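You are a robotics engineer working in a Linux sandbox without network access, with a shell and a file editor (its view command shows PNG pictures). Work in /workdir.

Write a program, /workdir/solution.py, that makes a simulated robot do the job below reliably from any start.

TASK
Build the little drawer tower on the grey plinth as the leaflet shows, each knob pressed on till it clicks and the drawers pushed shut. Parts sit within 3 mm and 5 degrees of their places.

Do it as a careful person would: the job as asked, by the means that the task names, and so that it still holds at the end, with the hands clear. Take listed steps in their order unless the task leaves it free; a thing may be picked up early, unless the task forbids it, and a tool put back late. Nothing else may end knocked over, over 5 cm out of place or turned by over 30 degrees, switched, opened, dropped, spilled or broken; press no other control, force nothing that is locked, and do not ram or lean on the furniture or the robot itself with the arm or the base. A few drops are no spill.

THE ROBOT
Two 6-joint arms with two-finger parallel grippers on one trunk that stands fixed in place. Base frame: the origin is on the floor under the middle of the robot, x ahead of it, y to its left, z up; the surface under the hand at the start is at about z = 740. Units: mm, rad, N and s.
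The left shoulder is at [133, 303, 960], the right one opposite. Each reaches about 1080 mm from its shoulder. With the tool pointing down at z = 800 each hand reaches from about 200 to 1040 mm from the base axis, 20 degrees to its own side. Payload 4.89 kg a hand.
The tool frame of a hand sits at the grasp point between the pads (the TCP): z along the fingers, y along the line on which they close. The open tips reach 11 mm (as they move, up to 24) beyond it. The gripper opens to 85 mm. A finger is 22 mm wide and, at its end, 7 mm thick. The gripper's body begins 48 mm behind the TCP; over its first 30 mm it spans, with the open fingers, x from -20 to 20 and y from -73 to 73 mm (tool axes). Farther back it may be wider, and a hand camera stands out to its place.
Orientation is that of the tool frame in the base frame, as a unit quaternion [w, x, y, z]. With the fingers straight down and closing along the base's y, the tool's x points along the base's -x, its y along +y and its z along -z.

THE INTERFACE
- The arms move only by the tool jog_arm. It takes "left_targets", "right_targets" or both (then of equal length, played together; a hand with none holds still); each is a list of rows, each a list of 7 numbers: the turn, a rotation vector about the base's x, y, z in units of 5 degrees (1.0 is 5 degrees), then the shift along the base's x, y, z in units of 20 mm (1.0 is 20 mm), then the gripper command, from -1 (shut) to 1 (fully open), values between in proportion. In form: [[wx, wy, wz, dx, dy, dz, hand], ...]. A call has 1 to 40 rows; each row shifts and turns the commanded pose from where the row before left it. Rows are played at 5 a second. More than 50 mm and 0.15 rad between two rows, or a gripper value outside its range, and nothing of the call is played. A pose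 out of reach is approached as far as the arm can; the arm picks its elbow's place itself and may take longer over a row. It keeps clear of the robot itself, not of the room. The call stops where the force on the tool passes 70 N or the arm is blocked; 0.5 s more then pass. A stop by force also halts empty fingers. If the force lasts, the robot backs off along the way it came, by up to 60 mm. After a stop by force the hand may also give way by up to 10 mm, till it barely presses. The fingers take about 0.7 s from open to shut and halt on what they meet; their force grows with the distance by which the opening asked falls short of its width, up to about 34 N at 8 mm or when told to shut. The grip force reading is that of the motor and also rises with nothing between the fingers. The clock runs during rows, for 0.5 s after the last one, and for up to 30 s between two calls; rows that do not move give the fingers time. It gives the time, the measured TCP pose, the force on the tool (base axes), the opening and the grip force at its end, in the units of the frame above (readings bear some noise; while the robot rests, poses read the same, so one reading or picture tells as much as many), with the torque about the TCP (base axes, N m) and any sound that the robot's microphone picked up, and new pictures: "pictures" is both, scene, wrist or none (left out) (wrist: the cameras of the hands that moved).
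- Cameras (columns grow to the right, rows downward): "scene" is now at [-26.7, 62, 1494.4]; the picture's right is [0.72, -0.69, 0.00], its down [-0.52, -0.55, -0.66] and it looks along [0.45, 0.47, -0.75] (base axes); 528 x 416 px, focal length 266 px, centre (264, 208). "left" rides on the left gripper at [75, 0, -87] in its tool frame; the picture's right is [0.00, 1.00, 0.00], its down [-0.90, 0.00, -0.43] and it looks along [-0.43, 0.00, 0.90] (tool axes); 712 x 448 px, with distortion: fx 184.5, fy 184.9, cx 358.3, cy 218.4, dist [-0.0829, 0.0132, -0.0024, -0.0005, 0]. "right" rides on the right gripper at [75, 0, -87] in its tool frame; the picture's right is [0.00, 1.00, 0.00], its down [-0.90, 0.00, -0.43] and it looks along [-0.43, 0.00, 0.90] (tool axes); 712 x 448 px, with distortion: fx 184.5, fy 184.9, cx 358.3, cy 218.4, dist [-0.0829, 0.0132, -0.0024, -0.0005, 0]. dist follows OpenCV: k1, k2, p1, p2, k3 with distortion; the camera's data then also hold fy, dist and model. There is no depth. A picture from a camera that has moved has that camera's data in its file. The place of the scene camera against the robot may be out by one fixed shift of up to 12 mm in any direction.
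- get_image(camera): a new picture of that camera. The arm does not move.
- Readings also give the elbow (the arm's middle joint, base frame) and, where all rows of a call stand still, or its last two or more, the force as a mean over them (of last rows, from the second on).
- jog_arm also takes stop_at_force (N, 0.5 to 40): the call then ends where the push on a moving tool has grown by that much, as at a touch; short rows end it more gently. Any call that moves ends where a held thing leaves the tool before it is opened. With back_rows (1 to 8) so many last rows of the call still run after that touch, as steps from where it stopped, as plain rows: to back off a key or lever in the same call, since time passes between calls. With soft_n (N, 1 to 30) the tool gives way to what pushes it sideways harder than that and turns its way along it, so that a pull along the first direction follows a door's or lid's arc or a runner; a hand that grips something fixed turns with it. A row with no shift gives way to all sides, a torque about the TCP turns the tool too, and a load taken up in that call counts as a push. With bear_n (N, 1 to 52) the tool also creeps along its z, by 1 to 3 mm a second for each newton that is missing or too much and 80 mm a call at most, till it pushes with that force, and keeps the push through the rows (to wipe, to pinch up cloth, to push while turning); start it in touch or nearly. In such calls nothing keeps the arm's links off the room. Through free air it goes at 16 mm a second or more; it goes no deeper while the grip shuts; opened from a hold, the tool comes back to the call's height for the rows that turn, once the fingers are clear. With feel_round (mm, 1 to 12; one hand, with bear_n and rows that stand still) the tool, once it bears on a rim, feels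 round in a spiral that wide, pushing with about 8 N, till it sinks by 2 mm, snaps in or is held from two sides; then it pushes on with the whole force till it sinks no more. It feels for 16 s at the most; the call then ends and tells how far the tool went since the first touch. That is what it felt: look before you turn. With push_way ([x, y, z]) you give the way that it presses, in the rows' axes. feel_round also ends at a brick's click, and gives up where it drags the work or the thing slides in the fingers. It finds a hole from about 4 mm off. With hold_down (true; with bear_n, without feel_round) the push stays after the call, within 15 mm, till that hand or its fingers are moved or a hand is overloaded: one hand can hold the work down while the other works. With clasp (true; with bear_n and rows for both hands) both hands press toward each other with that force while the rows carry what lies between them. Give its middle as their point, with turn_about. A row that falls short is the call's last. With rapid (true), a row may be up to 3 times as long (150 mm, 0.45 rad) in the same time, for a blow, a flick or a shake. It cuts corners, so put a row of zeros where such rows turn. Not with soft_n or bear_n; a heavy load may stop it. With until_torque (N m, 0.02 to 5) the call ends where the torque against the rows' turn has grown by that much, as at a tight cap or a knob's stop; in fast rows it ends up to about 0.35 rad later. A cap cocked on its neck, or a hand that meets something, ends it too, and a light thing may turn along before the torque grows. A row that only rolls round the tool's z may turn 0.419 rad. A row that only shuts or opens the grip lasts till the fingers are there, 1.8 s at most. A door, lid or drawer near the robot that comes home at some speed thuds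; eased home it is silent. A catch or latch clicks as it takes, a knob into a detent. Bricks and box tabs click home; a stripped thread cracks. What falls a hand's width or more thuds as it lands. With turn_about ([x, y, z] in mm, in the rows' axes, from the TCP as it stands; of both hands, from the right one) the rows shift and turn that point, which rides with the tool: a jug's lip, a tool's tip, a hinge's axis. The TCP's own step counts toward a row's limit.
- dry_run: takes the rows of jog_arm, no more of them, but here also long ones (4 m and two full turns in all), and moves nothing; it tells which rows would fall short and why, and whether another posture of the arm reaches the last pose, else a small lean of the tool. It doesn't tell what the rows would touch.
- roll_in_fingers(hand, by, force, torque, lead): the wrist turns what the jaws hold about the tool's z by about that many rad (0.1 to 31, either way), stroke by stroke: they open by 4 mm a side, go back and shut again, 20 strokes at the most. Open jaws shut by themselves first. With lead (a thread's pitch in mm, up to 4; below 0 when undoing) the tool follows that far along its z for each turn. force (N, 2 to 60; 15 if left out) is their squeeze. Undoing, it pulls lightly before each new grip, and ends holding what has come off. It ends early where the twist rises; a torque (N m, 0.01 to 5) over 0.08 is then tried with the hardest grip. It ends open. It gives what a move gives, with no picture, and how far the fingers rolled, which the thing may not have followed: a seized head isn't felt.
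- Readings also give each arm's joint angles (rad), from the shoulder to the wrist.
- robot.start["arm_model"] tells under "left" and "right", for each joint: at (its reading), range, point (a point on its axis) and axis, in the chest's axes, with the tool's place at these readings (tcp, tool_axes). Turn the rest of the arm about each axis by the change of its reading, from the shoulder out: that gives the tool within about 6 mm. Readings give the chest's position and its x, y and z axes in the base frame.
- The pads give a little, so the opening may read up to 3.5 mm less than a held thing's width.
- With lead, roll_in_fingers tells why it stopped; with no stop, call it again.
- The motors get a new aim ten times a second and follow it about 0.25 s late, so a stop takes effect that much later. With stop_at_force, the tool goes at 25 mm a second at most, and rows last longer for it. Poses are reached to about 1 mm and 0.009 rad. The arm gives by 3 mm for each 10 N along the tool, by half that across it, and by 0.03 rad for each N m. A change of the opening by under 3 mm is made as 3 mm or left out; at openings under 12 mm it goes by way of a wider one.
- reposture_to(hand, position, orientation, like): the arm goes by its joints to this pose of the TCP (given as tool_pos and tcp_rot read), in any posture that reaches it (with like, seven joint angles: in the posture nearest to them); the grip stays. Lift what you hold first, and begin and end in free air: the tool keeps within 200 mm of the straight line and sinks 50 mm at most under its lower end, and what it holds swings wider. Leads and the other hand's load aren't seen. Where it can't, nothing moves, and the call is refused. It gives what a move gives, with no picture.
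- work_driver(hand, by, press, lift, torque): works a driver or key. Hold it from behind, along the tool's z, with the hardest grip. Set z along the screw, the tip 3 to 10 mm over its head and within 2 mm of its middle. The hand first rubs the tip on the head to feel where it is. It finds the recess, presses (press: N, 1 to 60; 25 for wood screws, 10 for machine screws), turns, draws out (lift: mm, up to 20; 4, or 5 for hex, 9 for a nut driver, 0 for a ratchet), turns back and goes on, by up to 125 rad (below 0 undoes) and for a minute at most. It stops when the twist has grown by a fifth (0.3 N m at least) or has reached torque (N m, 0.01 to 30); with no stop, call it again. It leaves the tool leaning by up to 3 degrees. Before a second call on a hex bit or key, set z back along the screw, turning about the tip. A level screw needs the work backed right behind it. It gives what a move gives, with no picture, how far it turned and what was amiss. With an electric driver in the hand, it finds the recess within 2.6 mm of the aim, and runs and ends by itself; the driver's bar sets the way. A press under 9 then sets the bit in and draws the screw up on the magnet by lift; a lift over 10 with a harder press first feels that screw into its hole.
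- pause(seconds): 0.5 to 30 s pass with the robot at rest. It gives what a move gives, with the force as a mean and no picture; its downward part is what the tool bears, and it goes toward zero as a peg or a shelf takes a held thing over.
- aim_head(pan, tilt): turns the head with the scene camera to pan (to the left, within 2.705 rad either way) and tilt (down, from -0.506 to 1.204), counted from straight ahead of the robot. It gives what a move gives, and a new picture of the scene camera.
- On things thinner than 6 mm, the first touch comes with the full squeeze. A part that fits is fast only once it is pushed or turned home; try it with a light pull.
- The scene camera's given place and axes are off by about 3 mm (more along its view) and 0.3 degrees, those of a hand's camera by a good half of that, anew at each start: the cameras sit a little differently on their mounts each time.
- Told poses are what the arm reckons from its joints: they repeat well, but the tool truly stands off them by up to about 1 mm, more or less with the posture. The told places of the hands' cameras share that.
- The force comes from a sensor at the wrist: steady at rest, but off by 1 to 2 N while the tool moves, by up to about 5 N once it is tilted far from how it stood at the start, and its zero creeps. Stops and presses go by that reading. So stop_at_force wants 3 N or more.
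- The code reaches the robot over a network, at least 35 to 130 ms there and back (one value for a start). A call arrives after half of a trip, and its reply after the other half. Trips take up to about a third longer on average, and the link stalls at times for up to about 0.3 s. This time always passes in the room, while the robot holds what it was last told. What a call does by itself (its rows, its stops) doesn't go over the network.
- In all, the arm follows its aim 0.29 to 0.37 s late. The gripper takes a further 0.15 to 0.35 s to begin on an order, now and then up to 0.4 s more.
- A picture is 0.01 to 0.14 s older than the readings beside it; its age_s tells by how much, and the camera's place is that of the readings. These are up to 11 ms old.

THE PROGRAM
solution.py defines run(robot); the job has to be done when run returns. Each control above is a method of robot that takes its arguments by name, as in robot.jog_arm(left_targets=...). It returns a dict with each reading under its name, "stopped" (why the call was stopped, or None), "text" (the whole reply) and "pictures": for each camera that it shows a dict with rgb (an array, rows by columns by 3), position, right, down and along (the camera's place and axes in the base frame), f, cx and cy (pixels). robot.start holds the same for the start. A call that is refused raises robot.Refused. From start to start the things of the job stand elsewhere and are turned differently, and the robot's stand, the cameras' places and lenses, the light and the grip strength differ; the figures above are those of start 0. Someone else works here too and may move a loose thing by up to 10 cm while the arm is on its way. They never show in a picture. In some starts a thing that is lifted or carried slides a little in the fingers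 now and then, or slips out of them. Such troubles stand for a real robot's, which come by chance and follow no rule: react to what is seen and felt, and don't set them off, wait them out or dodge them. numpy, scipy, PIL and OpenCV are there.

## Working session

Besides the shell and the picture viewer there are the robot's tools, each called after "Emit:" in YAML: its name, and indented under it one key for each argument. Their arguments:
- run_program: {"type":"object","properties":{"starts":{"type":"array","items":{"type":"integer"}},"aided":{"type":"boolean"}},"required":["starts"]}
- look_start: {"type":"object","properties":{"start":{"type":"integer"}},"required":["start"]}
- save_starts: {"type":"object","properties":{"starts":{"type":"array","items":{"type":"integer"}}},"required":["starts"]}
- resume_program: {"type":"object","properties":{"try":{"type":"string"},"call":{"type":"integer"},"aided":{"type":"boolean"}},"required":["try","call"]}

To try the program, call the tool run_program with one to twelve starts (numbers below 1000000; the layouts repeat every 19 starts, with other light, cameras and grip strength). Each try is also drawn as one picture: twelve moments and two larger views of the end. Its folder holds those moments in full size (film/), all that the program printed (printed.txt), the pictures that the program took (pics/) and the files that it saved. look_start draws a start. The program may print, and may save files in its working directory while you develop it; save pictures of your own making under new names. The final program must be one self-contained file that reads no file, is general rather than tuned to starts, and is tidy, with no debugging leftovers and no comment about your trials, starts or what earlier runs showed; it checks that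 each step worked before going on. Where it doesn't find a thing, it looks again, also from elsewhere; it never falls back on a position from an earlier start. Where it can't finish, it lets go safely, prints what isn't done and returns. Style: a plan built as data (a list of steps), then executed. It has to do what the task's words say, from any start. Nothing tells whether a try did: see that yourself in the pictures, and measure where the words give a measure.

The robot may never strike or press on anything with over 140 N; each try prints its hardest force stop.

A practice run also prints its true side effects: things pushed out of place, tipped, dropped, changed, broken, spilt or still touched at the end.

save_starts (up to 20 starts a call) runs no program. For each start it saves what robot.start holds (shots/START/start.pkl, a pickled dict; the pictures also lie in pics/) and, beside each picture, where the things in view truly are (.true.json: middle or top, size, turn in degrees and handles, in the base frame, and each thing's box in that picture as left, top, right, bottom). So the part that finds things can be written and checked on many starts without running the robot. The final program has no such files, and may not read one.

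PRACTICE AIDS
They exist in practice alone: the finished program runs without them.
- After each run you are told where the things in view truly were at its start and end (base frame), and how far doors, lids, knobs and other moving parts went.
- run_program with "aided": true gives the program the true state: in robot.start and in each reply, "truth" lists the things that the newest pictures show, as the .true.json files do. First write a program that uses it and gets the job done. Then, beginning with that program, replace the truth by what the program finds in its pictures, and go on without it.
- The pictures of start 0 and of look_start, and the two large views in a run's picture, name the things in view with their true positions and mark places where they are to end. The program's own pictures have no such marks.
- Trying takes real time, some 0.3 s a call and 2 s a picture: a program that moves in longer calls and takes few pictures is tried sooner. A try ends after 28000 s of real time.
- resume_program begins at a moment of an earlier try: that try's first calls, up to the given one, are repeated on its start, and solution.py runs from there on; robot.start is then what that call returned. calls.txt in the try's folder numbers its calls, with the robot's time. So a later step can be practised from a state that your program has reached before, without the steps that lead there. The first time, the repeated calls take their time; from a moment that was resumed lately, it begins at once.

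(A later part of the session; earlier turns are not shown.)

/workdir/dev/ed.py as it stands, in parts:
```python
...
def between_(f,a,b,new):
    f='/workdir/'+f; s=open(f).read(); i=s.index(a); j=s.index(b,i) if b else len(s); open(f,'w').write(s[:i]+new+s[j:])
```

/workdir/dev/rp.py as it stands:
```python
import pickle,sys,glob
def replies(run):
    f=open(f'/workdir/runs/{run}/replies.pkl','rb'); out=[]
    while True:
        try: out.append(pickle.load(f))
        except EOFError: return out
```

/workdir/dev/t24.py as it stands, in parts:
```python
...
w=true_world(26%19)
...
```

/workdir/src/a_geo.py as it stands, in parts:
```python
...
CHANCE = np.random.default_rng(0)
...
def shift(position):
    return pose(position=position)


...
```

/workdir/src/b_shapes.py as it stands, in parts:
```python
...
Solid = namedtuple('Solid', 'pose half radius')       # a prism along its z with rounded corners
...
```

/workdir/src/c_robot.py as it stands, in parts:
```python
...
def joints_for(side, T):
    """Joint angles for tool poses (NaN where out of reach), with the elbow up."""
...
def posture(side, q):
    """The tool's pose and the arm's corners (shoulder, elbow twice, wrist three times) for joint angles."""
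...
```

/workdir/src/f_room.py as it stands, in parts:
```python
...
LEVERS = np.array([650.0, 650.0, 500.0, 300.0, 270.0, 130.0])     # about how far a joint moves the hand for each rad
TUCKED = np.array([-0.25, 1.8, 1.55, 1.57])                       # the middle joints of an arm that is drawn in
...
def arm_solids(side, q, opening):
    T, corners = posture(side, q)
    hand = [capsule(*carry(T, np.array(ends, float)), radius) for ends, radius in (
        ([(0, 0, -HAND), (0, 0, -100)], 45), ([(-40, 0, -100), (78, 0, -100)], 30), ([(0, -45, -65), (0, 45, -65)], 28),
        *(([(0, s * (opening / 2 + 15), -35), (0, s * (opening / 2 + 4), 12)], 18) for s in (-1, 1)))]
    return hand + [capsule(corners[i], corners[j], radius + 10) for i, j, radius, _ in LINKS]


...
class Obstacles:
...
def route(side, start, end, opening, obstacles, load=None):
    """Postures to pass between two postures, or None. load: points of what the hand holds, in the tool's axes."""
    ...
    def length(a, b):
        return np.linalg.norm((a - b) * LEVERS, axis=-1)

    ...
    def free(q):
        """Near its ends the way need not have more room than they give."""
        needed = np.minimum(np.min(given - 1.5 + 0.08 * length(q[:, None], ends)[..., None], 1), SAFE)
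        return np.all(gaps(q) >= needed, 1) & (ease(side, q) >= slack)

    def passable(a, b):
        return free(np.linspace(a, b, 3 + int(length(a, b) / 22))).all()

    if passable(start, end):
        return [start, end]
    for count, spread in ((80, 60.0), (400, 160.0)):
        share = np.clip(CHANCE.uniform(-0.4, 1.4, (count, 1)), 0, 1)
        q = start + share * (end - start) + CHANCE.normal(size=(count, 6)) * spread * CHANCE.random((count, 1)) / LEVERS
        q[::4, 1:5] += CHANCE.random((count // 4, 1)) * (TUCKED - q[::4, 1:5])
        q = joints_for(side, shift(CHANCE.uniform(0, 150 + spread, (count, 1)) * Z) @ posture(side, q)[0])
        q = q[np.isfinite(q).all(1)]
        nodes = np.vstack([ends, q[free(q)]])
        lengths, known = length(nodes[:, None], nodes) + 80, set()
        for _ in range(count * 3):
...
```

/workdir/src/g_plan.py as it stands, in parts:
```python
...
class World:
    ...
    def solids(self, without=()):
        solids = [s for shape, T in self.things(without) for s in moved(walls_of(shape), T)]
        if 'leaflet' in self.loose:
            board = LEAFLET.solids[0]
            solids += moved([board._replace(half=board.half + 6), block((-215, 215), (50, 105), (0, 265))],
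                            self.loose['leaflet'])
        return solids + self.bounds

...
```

```bash
cd /workdir && sed -n 260,520p src/i_build.py; cat dev/dbg.py dev/mk.py
```

```text
    def carry_out(self, step):
        """Does a step if those that it builds on are done, or says why it is not done; then empties the hands."""
        log('STEP', *step, '#', call_no())  #DBG
        if step.needs not in self.world.built or self.carrier():
            print(f'Not done: {step.action} the {step.part}, as an earlier step failed.')
        elif not self.persist(self.attempt, step):
            print(f'Not done: {step.action} the {step.part}, as {self.trouble}.')
        self.persist(self.let_go)

    def attempt(self, step):
        world, name, before = self.world, step.part, self.world.tower
        self.stop_holding()
        if name in self.doubts and name in world.built:
            world.loose[name] = world.tower @ world.built.pop(name)
        for doubt in (name, 'tower', 'hand'):
            if doubt in self.doubts:
                self.look_over(self.doubts[doubt])
        if name in self.doubts:
            raise Setback(f'the {name} is not to be seen')
        if len(world.built) == 1 and (self.site is None or apart(before, world.tower)[0] > 10):
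            self.site = choose_site(world, self.plan)
            log('site', show(inverse(world.tower) @ self.site), DBG)  #DBG
        if not (name in world.loose and world.adopt(step)):
            getattr(self, step.action.replace(' ', '_'))(step)

    # ---- taking and leaving parts

    def take(self, name, way):
        arm, world = self.use(way.side), self.world
        log('  take', name, way.side, round(way.cost, 2), 'grip', show(way.grip), '#', call_no())  #DBG
        self.travel(arm, way.origin @ way.grip @ BACK[0], way.grips.opening)
        before = self.doubts[name] = world.loose[name]
        self.sharpen(name, arm.look())
        goal = world.loose[name] @ inverse(before) @ way.origin @ way.grip
        arm.straight(goal @ BACK[0], goal @ BACK[1])
        if arm.feel(goal, 4.0, 5.0) < 3:
            arm.grasp(name, way, goal)
        if not arm.part:
            arm.straight(arm.target @ BACK[0])
            raise Setback(f'the fingers did not get hold of the {name}')
        del world.loose[name], self.doubts[name]
        arm.straight(LIFT @ arm.target)
        arm.look()
        return arm

    def set_down(self, arm, goal):
        name = arm.part
        self.travel(arm, shift(40 * Z) @ goal @ arm.grip)
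        arm.look()
        arm.straight(shift(30 * Z) @ goal @ arm.grip)
        arm.feel(shift(-5 * Z) @ goal @ arm.grip, 3.5, 3.0)
        self.world.loose[name] = self.world.settled(name, arm.held)
        arm.release()

    def let_go(self):
        """Takes the hand off the tower, and sets down what is held: in a free place, or else where it was taken."""
        self.stop_holding()
        arm = self.carrier()
        if arm:
            way = self.tries % 2 == 0 and self.world.stopover(arm.part, self.world.tower[:3, 3], choice=arm.hold())
            self.set_down(self.use(arm.side), way.goal if way else arm.taken.origin)

    def withdraw(self):
        for side in (self.busy, OTHER[self.busy]):
            self.park(side)

    def fetch(self, step):
        """Has a hand hold the step's part so that it can be built in. Returns the arm and the place in the tower."""
        world, name = self.world, step.part
        for _ in range(4):
            arm, (goals, stroke) = self.carrier(), world.homing(step, self.site)
            choice = arm and self.use(arm.side).hold()
            ways = world.ways(name, goals, stroke, choice)
            ways = world.with_hold(ways) if step.action == 'press on' else ways
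            if ways and (not arm or arm.sure):
                way = ways[(self.tries - self.misses) // 3 % len(ways)]
                return arm or self.take(name, way), inverse(world.tower) @ way.goal
            onward = [(side, world.placings(name, side, GRIPS[shape_of(name)], goals, stroke)[0]) for side in SIDES]
            way = world.stopover(name, world.tower[:3, 3], onward, choice)
            log('  stopover', way and (way.side, round(way.cost, 1), show(way.goal)))  #DBG
            if way is None:
                break
            self.set_down(arm or self.take(name, way), way.goal)
        self.doubts.update({name: world.loose[name]} if name in world.loose else {}, tower=world.tower)
        raise Setback(f'there is no way to bring the {name} to the tower')

    # ---- working at the tower

    @contextlib.contextmanager
    def closing_in(self, arm):
        """Begins with a look at the part in the hand. After a setback the hand backs off to where it began."""
        start, view = arm.target, arm.look()
        if not arm.sure:
            raise Setback(f'the {arm.part} does not lie right in the fingers')
        try:
            yield view
        except Setback:
            arm.straight(start if arm.part else arm.target @ BACK[0], step=10.0)
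            raise

    def miss(self, arm, patience=4):
        """The setback of a part that has failed to go in. Now and then it has the tower looked over, or a new grip."""
        self.misses += 1
        arm.sure &= self.misses % patience > 0
        if self.misses % 3 == 0:
            self.doubts['tower'] = self.world.tower
        return Setback(f'the {arm.part} did not go into its place')

    def finish(self, arm, step, offset=np.eye(4)):
        """Lets go of a part in the tower and makes sure that it stays there."""
        world, name = self.world, step.part
        world.build(name, step.level)
        world.built[name] = offset @ world.built[name]
        self.doubts[name] = world.tower @ world.built[name]
        arm.release()
        view = arm.look()
        self.stop_holding()
        if not (self.in_place(name, view) or self.in_place(name, self.vantage(arm, arm.target, step))):
            raise Setback(f'the {name} is not in its place')
        del self.doubts[name]

    def hold_down(self, holder, cost, tool):
        if cost == np.inf:
            raise Setback('there is no way to hold the tower down')
        spot = self.world.tower @ seat(TOP, 3)
        self.travel(holder, spot @ shift(30 * Z) @ tool, 0.0)
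        self.holder = holder
        if holder.feel(spot @ shift(-5 * Z) @ tool, 5.0) > 12:
            raise Setback('the hand stopped short of the top')
        holder.rest(5, bear_n=35, hold_down=True, push_way=[0, 0, -1])
        log('   hold', show(inverse(spot @ tool) @ holder.pose), holder.force)  #DBG

    def stop_holding(self):
        holder, self.holder = self.holder, None
        if holder:
            holder.straight(shift(45 * Z) @ holder.target, step=8.0)

    # ---- the steps

    def stack(self, step):
        """Sets a frame or the top on the pegs below it. With the first frame, the plinth is slid to the site."""
        world = self.world
        arm, place = self.fetch(step)
        self.measure_tower(self.vantage(arm, shift(35 * Z) @ world.tower @ place @ arm.grip, step))
        goal = world.tower @ place @ shift([*NUDGES[self.misses % len(NUDGES)], 0])
        self.travel(arm, shift(26 * Z) @ goal @ arm.grip)
        with self.closing_in(arm):
            for height in (15, 10):
                arm.straight(shift(height * Z) @ goal @ arm.grip)
            log('   hover', show(inverse(goal) @ arm.held))  #DBG
            arm.feel(shift(-4 * Z) @ goal @ arm.grip, 5.0, 2.0)
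            log('   seated', show(inverse(goal) @ arm.held), arm.force)  #DBG
            if abs(arm.held[2, 3] - goal[2, 3]) > 2.8:
                raise self.miss(arm)
            if step.level == 0:
                world.tower = world.tower @ place @ inverse(seat(FRAME, 0))
                site = aim(Z, self.site[:3, 0], (*self.site[:2, 3], world.tower[2, 3]))
                if sum(apart(world.tower, site)) > 6 and world.free_lane(site):
                    self.doubts['tower'] = site
                    arm.go(between(world.tower, site, 6, 2)[1:] @ inverse(world.tower) @ arm.target)
                    world.tower = self.doubts.pop('tower')
        self.finish(arm, step)

    def slide_in(self, step):
        """Slides a drawer into its bay as far as the fingers allow. The tower gives way easily, so it is watched."""
        world = self.world
        arm, place = self.fetch(step)
        self.measure_tower(self.vantage(arm, world.tower @ place @ STROKES[DRAWER][0] @ arm.grip, step))
        across, up = NUDGES[self.misses % len(NUDGES)]
        start = world.tower @ place @ shift((across, 0, up)) @ STROKES[DRAWER][0]
        self.travel(arm, start @ arm.grip)
        with self.closing_in(arm):
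            for way in (5, 10):
                arm.straight(start @ shift(way * Y) @ arm.grip)
            log('   ready', show(inverse(start) @ arm.held))  #DBG
            if (arm.feel(shift(16 * start[:3, 1]) @ arm.target, 3.0, 2.0) > 5
                    or (inverse(world.tower) @ self.sight_tower(arm.look()).pose)[1, 3] > 5):
                raise self.miss(arm)
            left = arm.feel(shift(((inverse(arm.held) @ world.tower @ place)[1, 3] - PROUD) * start[:3, 1]) @ arm.target, 5.0)
            log('   in', round(left, 1), show(inverse(world.tower @ place) @ arm.held), arm.force)  #DBG
            if left > 12:
                raise self.miss(arm)
            self.measure_tower(arm.look())
        self.finish(arm, step, shift(-(PROUD + left) * Y))

    def push_shut(self, step):
        """Pushes a drawer with the fingertips on both sides of its stud, unless it is known to be shut, and looks."""
        world, name = self.world, step.part
        offers = [(*world.push(side, step), side) for side in SIDES]
        cost, tool, side = min(offers, key=lambda offer: offer[0] + (offer[2] != self.busy))
        if cost == np.inf:
            raise Setback(f'there is no way to push the {name}')
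        arm, face = self.use(side), world.tower @ seat(KNOB, step.level)
        if world.built[name][1, 3] < SHUT:
            self.travel(arm, face @ shift(world.standing_out(name) * Z) @ tool, STRADDLE)
            left = arm.feel(face @ shift(-1.0 * Z) @ tool, 5.0)
            log('   pushed', round(left, 1), arm.force)  #DBG
            world.built[name][1, 3] = SHUT - max(left - 2, 0)
            arm.straight(face @ shift((45 + left) * Z) @ tool)
        view = self.vantage(arm, face @ shift(45 * Z) @ tool, step)
        self.measure_tower(view, [name])
        found = self.measure_part(name, view, (0.7, 4, 0.05), 0.3)
        if found.support < 0.42 - 0.015 * self.tries or SHUT - found.pose[1, 3] > 2.8 + 0.2 * self.tries:
            world.built[name][1, 3] = min(found.pose[1, 3], SHUT - 1)
            raise Setback(f'the {name} is not shut')
        world.build(name, step.level)

    def press_on(self, step):
        """Presses a knob onto a drawer's stud till it clicks, while the other hand holds the tower down."""
        world, drawer = self.world, step.needs
        arm, place = self.fetch(step)
        self.measure_tower(self.vantage(arm, world.tower @ place @ shift(40 * Z) @ arm.grip, step))
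        self.travel(arm, world.tower @ place @ shift(40 * Z) @ arm.grip)
        self.hold_down(self.arms[OTHER[arm.side]], *world.hold(arm.side, world.tower @ place @ arm.grip))
        arm.straight(world.tower @ place @ shift(28 * Z) @ arm.grip)
        with self.closing_in(arm) as view:
            self.measure_tower(view, (), 1.0)
            found = self.measure_part(drawer, view, (0.7, 0.5, 0.5), 0.3)
            goal = world.tower @ found.pose @ inverse(world.built[drawer]) @ place
            for distance in (16, 11):
                arm.straight(goal @ shift(distance * Z) @ arm.grip)
            log('   ready', show(inverse(goal) @ arm.held))  #DBG
            arm.clicked = False
            arm.feel(goal @ shift(-9 * Z) @ arm.grip, 18.0, 1.5)
            log('   pressed', show(inverse(goal) @ arm.held), arm.force, arm.clicked)  #DBG
            if not arm.clicked:
                arm.rest(5, bear_n=22, feel_round=4, push_way=(-goal[:3, 2]).tolist())
                log('   felt round', show(inverse(goal) @ arm.held), arm.force, arm.clicked)  #DBG
            if not arm.clicked:
                pressed = arm.target
                arm.straight(shift(20 * goal[:3, 2]) @ pressed, step=5.0)
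                if SHUT - self.measure_part(drawer, arm.look(), (0.7, 12, 0.5), 0.3).pose[1, 3] < 8:
                    raise self.miss(arm, 2)
                arm.feel(shift(-14 * goal[:3, 2]) @ pressed, 28.0, 1.5)     # the drawer came along: the knob is half on
        self.finish(arm, step)


def run(robot):
    builder = Builder(robot)
    if not builder.persist(builder.survey):
        print(f'Not done: nothing is built, as {builder.trouble}.')
        return
    for name, T in builder.world.loose.items(): log('  ', name, true_error(name, T))  #DBG
    builder.plan = make_plan(builder.world)
    for step in builder.plan:
        builder.carry_out(step)
    if not builder.persist(builder.withdraw):
        print(f'The hands are clear but not drawn back, as {builder.trouble}.')


# ---- development only
import pickle as _pickle, time as _time
_TRUTH, _CALLS = {}, []
_LOG = open('log.txt', 'w')
def log(*a): print(*a, file=_LOG, flush=True)
def call_no(): return _CALLS[0].n
def show(T):
    return '(' + ' '.join(f'{v:.1f}' for v in T[:3, 3]) + '|' + ' '.join(f'{v:.1f}' for v in np.degrees(Rotation.from_matrix(T[:3, :3]).as_rotvec())) + ')'
def true_error(name, T):
    key = {'plinth': 'grey plinth', 'top': 'tower top'}.get(name, 'tower frame' if name.startswith('frame ') and 'tray' not in name else 'drawer knob' if 'knob' in name else name)
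    ts = [t for t in _TRUTH.get('now', []) if t['name'].endswith(key)]
    if not ts: return ''
    c = centre_of(kind_of(name).shape, T)
    t = min(ts, key=lambda t: np.linalg.norm(c - t['centre']))
    return f"[true off {np.round(c - t['centre'], 1)} yaw {(bearing(T[:3, 0]) - t.get('yaw', 0) + 180) % 360 - 180:.1f}]"
class _Recorder:
    def __init__(self, robot):
        self.robot, self.start, self.Refused, self.n = robot, robot.start, robot.Refused, 0
        self.file = open('replies.pkl', 'wb'); self.keep('start', {}, robot.start)
    def keep(self, name, kw, reply):
        _pickle.dump((name, kw, dict(reply)), self.file); self.file.flush()
        if reply.get('truth'):
            new = reply['truth']; names = {t['name'] for t in new}
            _TRUTH['now'] = new + [t for t in _TRUTH.get('now', []) if t['name'] not in names or 'knob' in t['name'] or 'frame' in t['name']][:60]
    def __getattr__(self, name):
        def call(**kw):
            reply = getattr(self.robot, name)(**kw); self.n += 1; self.keep(name, kw, reply)
            extra = [l for l in reply['text'].split('\n') if not l.startswith(('clock', 'left_', 'right_', 'chest', 'head pan', 'left joints', 'right joints', 'left picture', 'right picture', 'stopped in'))] if name != 'get_image' else []
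            if extra or reply.get('stopped'): log(f'      #{self.n}', (reply.get('stopped') or '').replace('the force on the tool changed by as much as was asked; the commanded pose now lies on the row', 'force')[:150 if 'as was asked' not in (reply.get('stopped') or '') else 40], '|', ' / '.join(extra)[:250])
            return reply
        return call
_run = run
def run(robot):
    t = _time.process_time(); r = _Recorder(robot); _CALLS.append(r)
    try: _run(r)
    finally: log('calls', r.n, 'cpu', round(_time.process_time() - t))
import glob,sys,re
src=''.join(open(f).read() for f in sorted(glob.glob('/workdir/src/*.py')))
if 'final' in sys.argv: src=''.join(l for l in src.splitlines(True) if '#DBG' not in l)
else: src+=open('/workdir/dev/dbg.py').read()
open('/workdir/solution.py','w').write(src); compile(src,'s','exec'); print(len(src.splitlines()),'lines')
```

```bash
cd /workdir && cat dev/t24.py dev/t25.py dev/vt.py dev/ed.py; nproc; free -g
```

```text
exec(open('/workdir/dev/vt.py').read())
r=Replay('022_start26'); rep=r.R[392][2]
w=true_world(26%19)
for n in PARTS: del w.loose[n]
ts=[t for t in r.truth(r.pics()[-1]) if 'plinth' in t['name']][0]; print(ts)
for yaw in (180,):
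  w.tower=shift([*ts['centre'][:2],740])@turn(Z,ts['yaw']+yaw)
  for l in range(3): w.build(FRAMES[l],l); w.build(DRAWERS[l],l); w.build(KNOBS[l],l)
  w.build('top',3)
  P={s:q2T(rep[s+'_tool_pos'],rep[s+'_tcp_rot']) for s in SIDES}; Q={s:joints_for(s,P[s]) for s in SIDES}
  print({s:(show(P[s]),Q[s],w.parked[s],ease(s,Q[s])) for s in SIDES})
  ob=Obstacles(w.solids()+arm_solids('left',Q['left'],36))
  print(np.hstack(room('right',np.array([Q['right'],w.parked['right']]),36.0,ob)).min(1), [route('right',Q['right'],w.parked['right'],36.0,ob) is not None for _ in range(5)])
  a,b=Q['right'],w.parked['right']
  q=np.linspace(a,b,12); print(np.hstack(room('right',q,36.0,ob)).min(1), np.hstack(room('right',q,36.0,ob)).argmin(1), ease('right',q))
  print([ (s.pose[:3,3].round(),s.half) for s in w.bounds[2:]], w.loose['leaflet'][:3,3])
"""collects route problems from the planner's ways in the true worlds"""
exec(open('/workdir/dev/vt.py').read())
P=[]
for s in eval(sys.argv[1]):
    t0=time.time(); w=true_world(s); plan=make_plan(w); site=choose_site(w,plan); d,a=apart(site,w.tower); t1=time.time(); o=[]
    def add(tag,side,A,B,opening,way=None,name=None):
        ob=w.solids([name] if way else [])+arm_solids(OTHER[side],w.parked[OTHER[side]],85.0)
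        qa,qb=(w.parked[side] if T is None else joints_for(side,T) for T in (A,B))
        if np.isfinite([qa,qb]).all(): P.append((s,tag,side,qa,qb,opening,[tuple(x) for x in ob],carry(inverse(way.grip),skin(shape_of(name))) if way else None))
    for st in dict.fromkeys(plan):
        if st.action!='push shut':
            g=w.homing(st,site); ways=w.ways(st.part,*g)
            if not ways:
                onward=[(side,w.placings(st.part,side,GRIPS[shape_of(st.part)],*g)[0]) for side in SIDES]
                y=w.stopover(st.part,w.tower[:3,3],onward)
                o.append(f'{st.part[:2]} STOP '+(f'{y.cost:.1f} {y.side}' if y else 'NONE'))
                if y: w.loose[st.part]=y.goal; ways=w.ways(st.part,*g)
            if st.action=='press on': ways=w.with_hold(ways)
            o.append(f'{st.part[:2]}{ways[0].side[0].upper()}{ways[0].cost:.1f}' if ways else 'XXX')
            if ways:
                y=ways[0]
                add('pick '+st.part,y.side,None,y.origin@y.grip@BACK[0],y.grips.opening)
                add('carry '+st.part,y.side,LIFT@y.origin@y.grip,y.goal@g[1][0]@y.grip,3.0,y,st.part)
        w.tower=site; w.build(st.part,st.level)
        if st.action=='push shut':
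            c,tool,side=min([(*w.push(side,st),side) for side in SIDES],key=first); o.append(f'p{c:.1f}')
            add('leave '+st.part,side,w.tower@seat(KNOB,st.level)@shift(45*Z)@tool,None,36.0)
    print(s,f'{t1-t0:.0f}+{time.time()-t1:.0f}s',f"cost {DBG['least']:.1f} move {d:.0f}/{min(a,180-a):.0f} front",round(bearing(-site[:3,1])),' '.join(o),flush=True)
pickle.dump(P,open(sys.argv[2],'wb'))
import sys,pickle,json,glob,os,time
sys.path.insert(0,'/workdir/dev')
for f in sorted(glob.glob('/workdir/src/*.py')): exec(compile(open(f).read(),f,'exec'))
def log(*a): pass
def show(T): return '(' + ' '.join(f'{v:.1f}' for v in T[:3, 3]) + '|' + ' '.join(f'{v:.1f}' for v in np.degrees(Rotation.from_matrix(T[:3, :3]).as_rotvec())) + ')'
def call_no(): return 0
def true_error(*a): return ''
def truth_pose(t):
    n=t['name']; c=np.array(t['centre'],float); R=turn(Z,t.get('yaw',0))
    if 'plinth' in n: return 'plinth',PLINTH,shift([*c[:2],t['foot_top_z'][0]])@R
    if n=='tower frame': return 'frame',FRAME,shift([*c[:2],t['foot_top_z'][0]])@R
    if n=='tower top': return 'top',TOP,shift([*c[:2],t['foot_top_z'][0]])@R
    if 'little' in n: return n.split()[1],DRAWER,shift([*c[:2],t['foot_top_z'][0]])@R@turn(X,-90)@shift([0,-112,-20.5])
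    if 'knob' in n: return 'knob',KNOB,shift([*c[:2],t['foot_top_z'][0]])@R
    return None
def q2T(p,q): return pose(Rotation.from_quat([q[1],q[2],q[3],q[0]]).as_matrix(),p)
def load(d,n,slip=np.eye(4)):
    r=pickle.load(open(f'/workdir/{d}/{n}.pkl','rb')); T=pose(r['R'],r['p']); v=View(r['pic'],T,slip@inverse(T)@camera_pose(r['pic']),r['width']); v.rec=r; return v
def start_view(s,side,slip=np.eye(4)):
    d=pickle.load(open(f'/workdir/shots/{s}/start.pkl','rb'))
    T=q2T(d[side+'_tool_pos'],d[side+'_tcp_rot']); return View(d['pictures'][side],T,slip@inverse(T)@camera_pose(d['pictures'][side]),d[side+'_gripper_width'])
def overlay(v,items,box=None,sc=3,others=None,label=''):
    if box is None:
        px=np.vstack([v.project(carry(T,s.corners)) for s,T in items]); c=np.clip((px.min(0)+px.max(0))/2,[110,80],[600,368]).astype(int); box=(c[0]-110,c[1]-80,c[0]+110,c[1]+80)
    im=cv2.resize(v.rgb[box[1]:box[3],box[0]:box[2],::-1].clip(0,255).astype(np.uint8),None,fx=sc,fy=sc,interpolation=cv2.INTER_CUBIC)
    for k,(s,T) in enumerate(items):
        p,a,sh,_=v.edges(s,T,[o for j,o in enumerate(items) if j!=k] if others is None else others)
        for u in (v.project(p[sh])-box[:2]+0.5)*sc-0.5: cv2.circle(im,(int(u[0]*16),int(u[1]*16)),12,[(0,0,255),(0,255,0),(255,0,0),(0,255,255)][k%4],-1,cv2.LINE_AA,4)
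    cv2.putText(im,str(label),(5,22),0,.7,(0,0,255),2)
    return im
def tile(ims,cols,out='/workdir/pics/a.png'):
    ims=list(ims)
    while len(ims)%cols: ims.append(ims[0]*0)
    cv2.imwrite(out,np.vstack([np.hstack(ims[i:i+cols]) for i in range(0,len(ims),cols)]))
np.set_printoptions(precision=2,suppress=True,linewidth=170)
def tune(score,d,steps,passes=3):
    d=dict(d); best=score(d)
    for p in range(passes):
        for k in steps:
            h=steps[k]/(1+p*0.5)
            for _ in range(4):
                a,b=score({**d,k:d[k]-h}),score({**d,k:d[k]+h})
                if max(a,b)<=best:
                    x=d[k]+0.5*h*(a-b)/min(a-2*best+b,-1e-9); s=score({**d,k:x})
                    if s>best: d[k],best=x,s
                    break
                d[k],best=(d[k]-h,a) if a>b else (d[k]+h,b)
        print({k:round(float(v),2) for k,v in d.items()},round(best,4),flush=True)
    return d
_slips={}
def slips(s):
    if s not in _slips:
        out={}
        for side in('left','right'):
            v=start_view(s,side); f=fit(v.pads,v.tool,[v],2.5,0.1,axes=v.tool[:3,:3]); out[side]=inverse(f.pose)@v.tool
        _slips[s]=out
    return _slips[s]
def dview(s,n):
    p=f'/workdir/data/{s}/{n}.pkl'
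    if not os.path.exists(p): return None
    side=pickle.load(open(p,'rb'))['side']; return load(f'data/{s}',n,slips(s)[side])
def dthings(s): return [x for x in map(truth_pose,pickle.load(open(f'/workdir/data/{s}/things.pkl','rb'))) if x]
def resting(shape,R):
    c=carry(R,shape.corners); return shift([-c[:,0].mean(),-c[:,1].mean(),-c[:,2].min()])@R
def all_truth(s): return pickle.load(open(f'/workdir/data/{s}/things.pkl','rb'))
def truth_things(ts):
    out={};n={'frame':0,'knob':0}
    for t in ts:
        x=truth_pose(t); name=t['name']
        if x:
            k=x[0]
            if k in n: n[k]+=1; k=f'{k} {n[k]}'
            if x[1] is DRAWER: k+=' drawer'
            out[k]=x[2]
        elif name in('frame tray','drawer tray','leaflet'): out[name]=shift([*t['centre'][:2],740])@turn(Z,t['yaw'])
    return out
def err(name,T,truth):
    s=kind_of(name); best=None
    for n,P in truth.items():
        if kind_of(n) is s:
            for a in np.arange(0,360,s.period or 2):
                d=np.linalg.norm(centre_of(s.shape,T)-centre_of(s.shape,P)); an=apart(T,P@turn(Z,a))[1]
                if best is None or d+an*.01<best[0]+best[1]*.01: best=(d,an)
    return best or (999,999)
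def true_world(s):
    w=World(); w.loose=truth_things(all_truth(s)); w.fence(); w.tower=w.loose.pop('plinth'); w.built['plinth']=np.eye(4); return w
from rp import replies
class Replay:
    """views of a recorded run: Replay('019_start10').view(call)"""
    def __init__(s,run):
        s.R=replies(run); st=s.R[0][2]
        class Rb: start=st
        s.arms={k:Arm(Rb,k,World(),{}) for k in SIDES}
    def arm(s,i):
        side=s.R[i][1]['camera']; a=s.arms[side]; j=i
        while s.R[j][0]=='get_image': j-=1
        a.note(s.R[j][2]); a.picture=s.R[i][2]['pictures'][side]; return a
    def view(s,i): a=s.arm(i); return a.view(a.pose)
    def pics(s): return [i for i,r in enumerate(s.R) if r[0]=='get_image']
    def truth(s,i): return s.R[i][2].get('truth')
def parse(t):
    a,b=t.strip('()').split('|'); return pose(Rotation.from_rotvec(np.radians(np.array(b.split(),float))).as_matrix(),np.array(a.split(),float))
def sub(f,a,b,n=1):
    f='/workdir/'+f; s=open(f).read(); assert a in s,(f,a); open(f,'w').write(s.replace(a,b) if n==0 else s.replace(a,b,n))
def between_(f,a,b,new):
    f='/workdir/'+f; s=open(f).read(); i=s.index(a); j=s.index(b,i) if b else len(s); open(f,'w').write(s[:i]+new+s[j:])
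2
               total        used        free      shared  buff/cache   available
Mem:               3           0           3           0           0           3
Swap:              0           0           0
```

```bash
cd /workdir && cat >> dev/t24.py <<'E'
  pickle.dump([(26,'withdraw','right',a,b,36.0,[tuple(x) for x in w.solids()+arm_solids('left',Q['left'],36)],None)],open('/workdir/data/routes2.pkl','wb'))
E
export OMP_NUM_THREADS=1; python dev/t24.py | tail -8
cat > dev/t26.py <<'E'
"""route benchmark"""
exec(open('/workdir/dev/vt.py').read())
P=[p for k in range(3) for p in pickle.load(open(f'/workdir/data/routes{k}.pkl','rb'))]
hard=pickle.load(open('/workdir/data/hard.pkl','rb')) if len(sys.argv)>1 else None
H=[];T=time.time();L=0;F=0
for k,(s,tag,side,a,b,op,sol,load) in enumerate(P):
    if hard and k not in hard: continue
    ob=Obstacles([Solid(*x) for x in sol]); t=time.time(); res=[]
    for _ in range(5 if hard else 1):
        r=route(side,a,b,op,ob,load); res.append(len(r) if r else 0)
        if r: L+=np.linalg.norm(np.diff(r,axis=0)*LEVERS,axis=1).sum()
        else: F+=1
    t=time.time()-t
    if hard or t>0.7 or not res[0]: H.append(k); print(k,s,tag,side,res,f'{t:.1f}s',flush=True)
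print(len(P),'fails',F,'len',L,time.time()-T)
if not hard: pickle.dump(H,open('/workdir/data/hard.pkl','wb'))
E
python dev/t26.py
```

```text
{'name': 'grey plinth', 'centre': [837.0, 89.0, 748.0], 'size': [128.0, 122.0, 17.0], 'yaw': 142.0, 'tilt': 0, 'foot_top_z': [740.0, 757.0]}
{'left': ('(196.4 795.9 1139.9|-103.6 147.1 0.0)', array([-1.57, -0.28,  1.81,  1.54,  1.57, -0.34]), array([-1.56, -0.27,  1.81,  1.54,  1.57, -0.34]), np.float64(0.2748939112150415)), 'right': ('(793.0 32.8 956.8|-54.0 110.2 31.3)', array([ 0.24,  0.8 ,  1.5 ,  3.23,  1.  , -0.38]), array([-1.56, -0.27,  1.81,  1.54,  1.57, -0.34]), np.float64(0.4507934350107021))}
[21.15 40.  ] [False, False, False, False, True]
[  21.15   40.     -9.03  -86.93 -143.92 -175.93 -182.45 -161.74 -129.01  -79.04  -17.35   40.  ] [ 3  0  3 25 22 22  0  0 17 27 27  0] [0.45 0.5  0.55 0.61 0.66 0.71 0.76 0.67 0.57 0.47 0.37 0.28]
[(array([ 1304., -1398.,   428.]), array([1088.67, 3000.  ,  427.5 ])), (array([ 1305., -1400.,  1500.]), array([1086.17, 3000.  , 1500.  ])), (array([1503., 1402.,  428.]), array([ 944.74, 3000.  ,  427.5 ])), (array([1567., 1461., 1500.]), array([ 857.24, 3000.  , 1500.  ]))] [ 903. -185.  740.]
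32 2 carry teal drawer right [4] 0.8s
35 2 carry pink drawer right [4] 0.9s
38 2 carry purple drawer left [3] 0.8s
41 2 carry knob 1 left [3] 1.0s
55 4 carry teal drawer left [4] 0.7s
58 4 carry pink drawer left [5] 1.4s
61 4 carry purple drawer left [4] 1.6s
64 4 carry knob 1 left [4] 3.0s
66 4 carry knob 2 left [4] 0.9s
68 4 carry knob 3 left [4] 0.7s
78 6 carry teal drawer right [4] 4.7s
84 6 carry purple drawer left [4] 1.9s
104 8 carry pink drawer right [4] 1.9s
112 8 carry knob 2 left [4] 1.2s
124 10 carry teal drawer right [5] 1.6s
127 10 carry pink drawer right [4] 1.9s
170 14 carry teal drawer right [5] 1.0s
171 14 leave teal drawer right [3] 0.8s
216 18 carry teal drawer left [5] 2.7s
219 18 carry pink drawer right [4] 2.0s
221 18 pick purple drawer right [3] 1.0s
227 18 carry knob 2 left [4] 0.7s
262 3 carry teal drawer left [4] 3.0s
307 7 pick teal drawer right [4] 3.6s
308 7 carry teal drawer right [4] 6.7s
309 7 leave teal drawer right [0] 4.8s
310 7 pick pink drawer right [5] 3.2s
312 7 leave pink drawer right [0] 5.5s
313 7 pick purple drawer right [4] 2.8s
315 7 leave purple drawer right [0] 5.1s
316 7 pick knob 1 right [0] 5.8s
318 7 pick knob 2 right [4] 2.4s
320 7 pick knob 3 right [4] 3.1s
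337 9 carry purple drawer left [4] 0.8s
340 9 carry knob 1 left [4] 0.7s
357 11 carry pink drawer right [5] 1.2s
377 13 carry pink drawer right [4] 1.1s
383 13 carry teal drawer left [5] 1.5s
400 15 carry teal drawer right [4] 0.8s
403 15 carry pink drawer right [4] 2.1s
437 26 withdraw right [0] 5.0s
438 fails 5 len 459036.0380343376 116.7703926563263
```

```bash
cd /workdir/dev && python - <<'E'
from ed import *
between_('src/f_room.py',"    if passable(start, end):\n        return [start, end]\n",None,'''    def cut_short(path):
        if len(path) < 3:
            return path
        far = next(k for k in range(len(path) - 1, 0, -1) if k == 1 or passable(path[0], path[k]))
        return path[:1] + cut_short(path[far:])

    if passable(start, end):
        return [start, end]
    for count, spread, stride in ((80, 60.0, np.inf), (400, 160.0, 400.0)):      # long strides are seldom free
        share = np.clip(CHANCE.uniform(-0.4, 1.4, (count, 1)), 0, 1)
        q = start + share * (end - start) + CHANCE.normal(size=(count, 6)) * spread * CHANCE.random((count, 1)) / LEVERS
        raised = joints_for(side, shift(CHANCE.uniform(0, 150 + spread, (count, 1)) * Z) @ posture(side, q)[0])
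        q[:, 1:5] += np.minimum(CHANCE.uniform(0, 1.4, (count, 1)), 1) * (TUCKED - q[:, 1:5])
        q = np.vstack([raised[np.isfinite(raised).all(1)], q[::3]])
        nodes = np.vstack([ends, q[free(q)]])
        lengths, known = length(nodes[:, None], nodes), set()
        lengths += 80 + lengths ** 2 / stride
        for _ in range(count * 3):
            before = dijkstra(lengths, indices=1, return_predecessors=True)[1]
            path = [0]
            while path[-1] not in (1, -9999):
                path.append(before[path[-1]])
            if path[-1] != 1:
                break
            for i, j in set(zip(path, path[1:])) - known:
                if not passable(nodes[i], nodes[j]):
                    lengths[i, j] = lengths[j, i] = np.inf
                    break
                known.add((i, j))
            else:
                return cut_short(list(nodes[path]))
    return None
''')
E
cd .. && export OMP_NUM_THREADS=1; python dev/t26.py hard
```

```text
32 2 carry teal drawer right [5, 4, 5, 5, 4] 12.0s
35 2 carry pink drawer right [4, 4, 5, 4, 5] 12.8s
38 2 carry purple drawer left [4, 3, 3, 3, 3] 4.6s
41 2 carry knob 1 left [4, 4, 4, 4, 4] 9.1s
55 4 carry teal drawer left [5, 5, 4, 4, 4] 8.5s
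58 4 carry pink drawer left [5, 5, 4, 4, 4] 16.9s
61 4 carry purple drawer left [6, 5, 4, 4, 5] 14.0s
64 4 carry knob 1 left [5, 4, 4, 5, 5] 11.7s
66 4 carry knob 2 left [5, 4, 4, 4, 4] 7.3s
68 4 carry knob 3 left [4, 5, 4, 4, 4] 9.2s
78 6 carry teal drawer right [4, 7, 5, 4, 4] 14.5s
84 6 carry purple drawer left [3, 4, 4, 4, 4] 9.6s
104 8 carry pink drawer right [5, 4, 5, 5, 6] 19.7s
112 8 carry knob 2 left [4, 3, 3, 4, 3] 6.3s
124 10 carry teal drawer right [4, 6, 4, 5, 5] 16.8s
127 10 carry pink drawer right [5, 5, 5, 4, 4] 19.3s
170 14 carry teal drawer right [5, 5, 5, 5, 5] 9.2s
171 14 leave teal drawer right [3, 3, 3, 3, 4] 3.6s
216 18 carry teal drawer left [6, 5, 5, 5, 5] 25.0s
219 18 carry pink drawer right [4, 4, 5, 5, 5] 11.4s
221 18 pick purple drawer right [3, 3, 3, 3, 4] 2.7s
227 18 carry knob 2 left [4, 3, 4, 4, 4] 6.4s
262 3 carry teal drawer left [5, 5, 5, 5, 4] 18.8s
307 7 pick teal drawer right [5, 5, 5, 5, 5] 5.7s
308 7 carry teal drawer right [5, 6, 5, 5, 5] 12.2s
309 7 leave teal drawer right [6, 5, 6, 5, 5] 4.9s
310 7 pick pink drawer right [7, 4, 5, 7, 5] 4.8s
312 7 leave pink drawer right [6, 5, 6, 4, 5] 5.2s
313 7 pick purple drawer right [4, 5, 5, 5, 5] 4.4s
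315 7 leave purple drawer right [5, 5, 5, 6, 5] 4.7s
316 7 pick knob 1 right [4, 4, 5, 4, 4] 6.1s
318 7 pick knob 2 right [4, 5, 5, 6, 6] 6.9s
320 7 pick knob 3 right [4, 4, 4, 5, 5] 6.7s
337 9 carry purple drawer left [4, 4, 4, 5, 4] 8.6s
340 9 carry knob 1 left [4, 4, 5, 3, 3] 7.7s
357 11 carry pink drawer right [4, 5, 6, 5, 6] 18.0s
377 13 carry pink drawer right [4, 5, 4, 4, 5] 13.6s
383 13 carry teal drawer left [6, 4, 4, 6, 6] 21.0s
400 15 carry teal drawer right [5, 5, 5, 4, 5] 9.3s
403 15 carry pink drawer right [4, 4, 4, 5, 5] 4.3s
437 26 withdraw right [4, 4, 5, 5, 5] 5.6s
438 fails 0 len 251343.37528577904 418.99021315574646
```

```bash
cd /workdir && python dev/mk.py
```

```text
2053 lines
```

Emit:
run_program:
  starts: [38,42,43,45,46,47,52,54]
  aided: true

```text
start 38: the program ran to its end; ended at 676 s after 312 calls; force stops 0; side effects: none; picture: runs/023_start38/film.png
truly, at the start (base frame, mm): grey plinth middle [540.0, 586.0, 748.0], turned 32.0 degrees; tower frame middle [357.0, 790.0, 770.0], turned -95.0 degrees; little pink drawer middle [467.0, 392.0, 803.0], turned -98.0 degrees; tower frame middle [371.0, 941.0, 770.0], turned -95.0 degrees; little teal drawer middle [551.0, 381.0, 803.0], turned -98.0 degrees; tower frame middle [509.0, 776.0, 770.0], turned -95.0 degrees; little purple drawer middle [383.0, 404.0, 803.0], turned -98.0 degrees; tower top middle [523.0, 927.0, 757.0], turned -95.0 degrees; drawer knob middle [383.0, 298.0, 752.0], turned 82.0 degrees; drawer knob middle [479.0, 253.0, 752.0], turned -51.0 degrees; drawer knob middle [463.0, 311.0, 752.0], turned 75.0 degrees; frame tray middle [440.0, 858.0, 745.0], turned -95.0 degrees; drawer tray middle [461.0, 353.0, 745.0],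 turned -98.0 degrees
truly, at the end (base frame, mm): grey plinth middle [544.0, 553.0, 748.0], turned 8.0 degrees; tower frame middle [544.0, 554.0, 822.0], turned 8.0 degrees; little pink drawer middle [544.0, 550.0, 773.0], turned 9.0 degrees; tower frame middle [543.0, 554.0, 868.0], turned 8.0 degrees; little teal drawer middle [544.0, 551.0, 819.0], turned 8.0 degrees; tower frame middle [544.0, 554.0, 776.0], turned 8.0 degrees; little purple drawer middle [543.0, 551.0, 865.0], turned 9.0 degrees; tower top middle [543.0, 554.0, 901.0], turned -172.0 degrees

start 42: the program ran to its end; ended at 620 s after 277 calls; force stops 0; side effects: none; picture: runs/023_start42/film.png
truly, at the start (base frame, mm): grey plinth middle [479.0, 545.0, 748.0], turned 61.0 degrees; tower frame middle [443.0, 743.0, 770.0], turned -90.0 degrees; little pink drawer middle [490.0, 342.0, 803.0], turned -78.0 degrees; tower frame middle [443.0, 895.0, 770.0], turned -90.0 degrees; little teal drawer middle [573.0, 361.0, 803.0], turned -78.0 degrees; tower frame middle [595.0, 743.0, 770.0], turned -90.0 degrees; little purple drawer middle [407.0, 324.0, 803.0], turned -78.0 degrees; tower top middle [595.0, 895.0, 757.0], turned -90.0 degrees; drawer knob middle [444.0, 225.0, 752.0], turned 102.0 degrees; drawer knob middle [507.0, 263.0, 752.0], turned -62.0 degrees; drawer knob middle [539.0, 217.0, 752.0], turned 82.0 degrees; drawer tray middle [499.0, 303.0, 745.0], turned -78.0 degrees
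truly, at the end (base frame, mm): grey plinth middle [484.0, 504.0, 748.0], turned 37.0 degrees; tower frame middle [485.0, 503.0, 822.0], turned -143.0 degrees; little pink drawer middle [482.0, 506.0, 773.0], turned -143.0 degrees; tower frame middle [485.0, 503.0, 868.0], turned -143.0 degrees; little teal drawer middle [482.0, 505.0, 819.0], turned -143.0 degrees; tower frame middle [484.0, 503.0, 776.0], turned -143.0 degrees; little purple drawer middle [483.0, 505.0, 865.0], turned -143.0 degrees; tower top middle [485.0, 503.0, 901.0], turned 37.0 degrees; drawer knob middle [445.0, 556.0, 865.0], turned 37.0 degrees; drawer knob middle [444.0, 557.0, 773.0], turned -143.0 degrees; drawer knob middle [444.0, 556.0, 819.0], turned 37.0 degrees

start 43: the program ran to its end; ended at 632 s after 287 calls; force stops 0; side effects: none; picture: runs/023_start43/film.png
truly, at the start (base frame, mm): grey plinth middle [443.0, 584.0, 748.0], turned 124.0 degrees; tower frame middle [369.0, 778.0, 770.0], turned -92.0 degrees; little pink drawer middle [447.0, 385.0, 803.0], turned -88.0 degrees; tower frame middle [374.0, 930.0, 770.0], turned -92.0 degrees; little teal drawer middle [532.0, 387.0, 803.0], turned -88.0 degrees; tower frame middle [521.0, 774.0, 770.0], turned -92.0 degrees; little purple drawer middle [362.0, 382.0, 803.0], turned -88.0 degrees; tower top middle [526.0, 926.0, 757.0], turned -92.0 degrees; drawer knob middle [380.0, 278.0, 752.0], turned 92.0 degrees; drawer knob middle [474.0, 291.0, 752.0], turned -63.0 degrees; drawer knob middle [539.0, 248.0, 753.0], turned 156.0 degrees; drawer tray middle [448.0, 345.0, 745.0], turned -88.0 degrees; frame tray middle [447.0, 852.0, 745.0], turned -92.0 degrees
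truly, at the end (base frame, mm): grey plinth middle [565.0, 550.0, 748.0], turned 171.0 degrees; tower frame middle [566.0, 550.0, 822.0], turned -9.0 degrees; little pink drawer middle [564.0, 546.0, 773.0], turned -9.0 degrees; tower frame middle [566.0, 551.0, 868.0], turned -9.0 degrees; little teal drawer middle [566.0, 547.0, 819.0], turned -9.0 degrees; tower frame middle [566.0, 550.0, 776.0], turned -9.0 degrees; little purple drawer middle [566.0, 547.0, 865.0], turned -9.0 degrees; tower top middle [566.0, 550.0, 901.0], turned 171.0 degrees

start 45: the program ran to its end; ended at 737 s after 331 calls; force stops 0; side effects: none; picture: runs/023_start45/film.png
truly, at the start (base frame, mm): grey plinth middle [830.0, 126.0, 748.0], turned 129.0 degrees; tower frame middle [861.0, 344.0, 770.0], turned -137.0 degrees; little pink drawer middle [662.0, 1.0, 803.0], turned -135.0 degrees; tower frame middle [971.0, 449.0, 770.0], turned -137.0 degrees; little teal drawer middle [711.0, -85.0, 803.0], turned -117.0 degrees; tower frame middle [965.0, 234.0, 770.0], turned -137.0 degrees; little purple drawer middle [602.0, 61.0, 803.0], turned -135.0 degrees; tower top middle [1076.0, 338.0, 757.0], turned -137.0 degrees; drawer knob middle [539.0, -24.0, 752.0], turned 45.0 degrees; drawer knob middle [559.0, -60.0, 752.0], turned 104.0 degrees; drawer knob middle [469.0, -110.0, 748.0], turned 122.0 degrees; drawer tray middle [634.0, -28.0, 745.0], turned -135.0 degrees; leaflet middle [903.0, -185.0, 873.0], turned -138.0 degrees
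truly, at the end (base frame, mm): grey plinth middle [833.0, 126.0, 748.0], turned 152.0 degrees; tower frame middle [833.0, 127.0, 822.0], turned -28.0 degrees; little pink drawer middle [831.0, 123.0, 773.0], turned -28.0 degrees; tower frame middle [833.0, 127.0, 868.0], turned -28.0 degrees; little teal drawer middle [831.0, 123.0, 819.0], turned -27.0 degrees; tower frame middle [833.0, 126.0, 776.0], turned -28.0 degrees; little purple drawer middle [831.0, 124.0, 865.0], turned -27.0 degrees; tower top middle [833.0, 127.0, 901.0], turned 152.0 degrees

start 46: the program ran to its end; ended at 2069 s after 493 calls; force stops 0; side effects: none; picture: runs/023_start46/film.png
truly, at the start (base frame, mm): grey plinth middle [814.0, -10.0, 748.0], turned 110.0 degrees; tower frame middle [888.0, 205.0, 770.0], turned -132.0 degrees; little pink drawer middle [654.0, -110.0, 803.0], turned -135.0 degrees; tower frame middle [990.0, 318.0, 770.0], turned -132.0 degrees; little teal drawer middle [714.0, -170.0, 803.0], turned -135.0 degrees; tower frame middle [1001.0, 104.0, 770.0], turned -132.0 degrees; little purple drawer middle [594.0, -50.0, 803.0], turned -135.0 degrees; tower top middle [1103.0, 217.0, 757.0], turned -132.0 degrees; drawer knob middle [530.0, -134.0, 752.0], turned 45.0 degrees; drawer knob middle [521.0, -214.0, 748.0], turned 24.0 degrees; drawer knob middle [573.0, -193.0, 752.0], turned 154.0 degrees; drawer tray middle [626.0, -138.0, 745.0], turned -135.0 degrees; leaflet middle [982.0, -238.0, 873.0], turned -144.0 degrees
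truly, at the end (base frame, mm): grey plinth middle [814.0, -10.0, 748.0], turned 110.0 degrees; tower frame middle [814.0, -10.0, 776.0], turned -70.0 degrees; little pink drawer middle [654.0, -110.0, 803.0], turned -135.0 degrees; tower frame middle [814.0, -10.0, 868.0], turned -70.0 degrees; little teal drawer middle [714.0, -170.0, 803.0], turned -135.0 degrees; tower frame middle [814.0, -10.0, 822.0], turned -70.0 degrees; little purple drawer middle [594.0, -50.0, 803.0], turned -135.0 degrees; tower top middle [814.0, -9.0, 901.0], turned -70.0 degrees; drawer knob middle [530.0, -134.0, 752.0], turned 45.0 degrees; drawer knob middle [521.0, -214.0, 748.0], turned 24.0 degrees; drawer knob middle [573.0, -193.0, 752.0], turned 154.0 degrees
Not done: slide in the teal drawer, as there is no way to bring the teal drawer to the tower.
Not done: push shut the teal drawer, as an earlier step failed.
Not done: slide in the pink drawer, as there is no way to bring the pink drawer to the tower.
Not done: push shut the pink drawer, as an earlier step failed.
Not done: slide in the purple drawer, as there is no way to bring the purple drawer to the tower.
Not done: push shut the purple drawer, as an earlier step failed.
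Not done: press on the knob 1, as an earlier step failed.
Not done: press on the knob 2, as an earlier step failed.
Not done: press on the knob 3, as an earlier step failed.
Not done: push shut the teal drawer, as an earlier step failed.
Not done: push shut the pink drawer, as an earlier step failed.
Not done: push shut the purple drawer, as an earlier step failed.

start 47: the program ran to its end; ended at 657 s after 282 calls; force stops 0; side effects: none; picture: runs/023_start47/film.png
truly, at the start (base frame, mm): grey plinth middle [587.0, 512.0, 748.0], turned 138.0 degrees; tower frame middle [422.0, 728.0, 770.0], turned -92.0 degrees; little pink drawer middle [490.0, 335.0, 803.0], turned -90.0 degrees; tower frame middle [428.0, 880.0, 770.0], turned -92.0 degrees; little teal drawer middle [659.0, 228.0, 799.0], turned -99.0 degrees; tower frame middle [574.0, 722.0, 770.0], turned -92.0 degrees; little purple drawer middle [405.0, 335.0, 803.0], turned -90.0 degrees; tower top middle [580.0, 873.0, 757.0], turned -92.0 degrees; drawer knob middle [420.0, 230.0, 752.0], turned 90.0 degrees; drawer knob middle [543.0, 152.0, 748.0], turned -16.0 degrees; drawer knob middle [525.0, 209.0, 752.0], turned -54.0 degrees; drawer tray middle [490.0, 295.0, 745.0], turned -90.0 degrees
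truly, at the end (base frame, mm): grey plinth middle [547.0, 506.0, 748.0], turned 162.0 degrees; tower frame middle [547.0, 505.0, 822.0], turned 162.0 degrees; little pink drawer middle [547.0, 509.0, 773.0], turned 162.0 degrees; tower frame middle [547.0, 505.0, 868.0], turned 162.0 degrees; little teal drawer middle [547.0, 509.0, 819.0], turned 162.0 degrees; tower frame middle [547.0, 506.0, 776.0], turned 162.0 degrees; little purple drawer middle [548.0, 508.0, 865.0], turned 162.0 degrees; tower top middle [547.0, 505.0, 901.0], turned 162.0 degrees; drawer knob middle [567.0, 569.0, 819.0], turned -18.0 degrees; drawer knob middle [567.0, 569.0, 773.0], turned -18.0 degrees; drawer knob middle [568.0, 568.0, 865.0], turned 162.0 degrees

start 52: the program ran to its end; ended at 802 s after 371 calls; force stops 0; side effects: none; picture: runs/023_start52/film.png
truly, at the start (base frame, mm): grey plinth middle [834.0, 111.0, 748.0], turned 148.0 degrees; tower frame middle [890.0, 347.0, 770.0], turned -135.0 degrees; little pink drawer middle [676.0, 22.0, 803.0], turned -138.0 degrees; tower frame middle [998.0, 455.0, 770.0], turned -135.0 degrees; little teal drawer middle [706.0, -61.0, 803.0], turned -89.0 degrees; tower frame middle [998.0, 240.0, 770.0], turned -135.0 degrees; little purple drawer middle [618.0, 85.0, 803.0], turned -138.0 degrees; tower top middle [1105.0, 347.0, 757.0], turned -135.0 degrees; drawer knob middle [551.0, 3.0, 752.0], turned 42.0 degrees; drawer knob middle [577.0, -135.0, 748.0], turned 100.0 degrees; drawer knob middle [586.0, -19.0, 752.0], turned -128.0 degrees; drawer tray middle [646.0, -5.0, 745.0], turned -138.0 degrees
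truly, at the end (base frame, mm): grey plinth middle [840.0, 157.0, 748.0], turned 162.0 degrees; tower frame middle [840.0, 157.0, 776.0], turned -18.0 degrees; little pink drawer middle [838.0, 154.0, 773.0], turned -18.0 degrees; tower frame middle [841.0, 158.0, 868.0], turned -18.0 degrees; little teal drawer middle [840.0, 154.0, 819.0], turned -18.0 degrees; tower frame middle [841.0, 157.0, 822.0], turned -18.0 degrees; little purple drawer middle [840.0, 154.0, 865.0], turned -18.0 degrees; tower top middle [840.0, 157.0, 901.0], turned 162.0 degrees; drawer knob middle [821.0, 93.0, 819.0], turned -18.0 degrees; drawer knob middle [821.0, 94.0, 865.0], turned -18.0 degrees

start 54: the program ran to its end; ended at 1878 s after 510 calls; force stops 0; side effects: none; picture: runs/023_start54/film.png
truly, at the start (base frame, mm): grey plinth middle [442.0, 582.0, 748.0], turned 165.0 degrees; tower frame middle [384.0, 782.0, 770.0], turned -93.0 degrees; little pink drawer middle [452.0, 393.0, 803.0], turned -102.0 degrees; tower frame middle [391.0, 933.0, 770.0], turned -93.0 degrees; little teal drawer middle [630.0, 279.0, 799.0], turned -105.0 degrees; tower frame middle [535.0, 774.0, 770.0], turned -93.0 degrees; little purple drawer middle [369.0, 411.0, 803.0], turned -102.0 degrees; tower top middle [543.0, 926.0, 757.0], turned -93.0 degrees; drawer knob middle [361.0, 305.0, 752.0], turned 78.0 degrees; drawer knob middle [455.0, 269.0, 752.0], turned 98.0 degrees; drawer knob middle [405.0, 265.0, 752.0], turned 177.0 degrees; frame tray middle [463.0, 854.0, 745.0], turned -93.0 degrees; drawer tray middle [443.0, 354.0, 745.0], turned -102.0 degrees
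truly, at the end (base frame, mm): grey plinth middle [442.0, 582.0, 748.0], turned 165.0 degrees; tower frame middle [384.0, 782.0, 770.0], turned -93.0 degrees; little pink drawer middle [452.0, 393.0, 803.0], turned -102.0 degrees; little teal drawer middle [630.0, 279.0, 799.0], turned -105.0 degrees; tower frame middle [535.0, 774.0, 770.0], turned -93.0 degrees; little purple drawer middle [369.0, 411.0, 803.0], turned -102.0 degrees; drawer knob middle [361.0, 305.0, 752.0], turned 78.0 degrees; drawer knob middle [455.0, 269.0, 752.0], turned 98.0 degrees; drawer knob middle [405.0, 265.0, 752.0], turned 177.0 degrees; drawer tray middle [443.0, 354.0, 745.0], turned -102.0 degrees
Not done: nothing is built, as these were not found: purple drawer.
```

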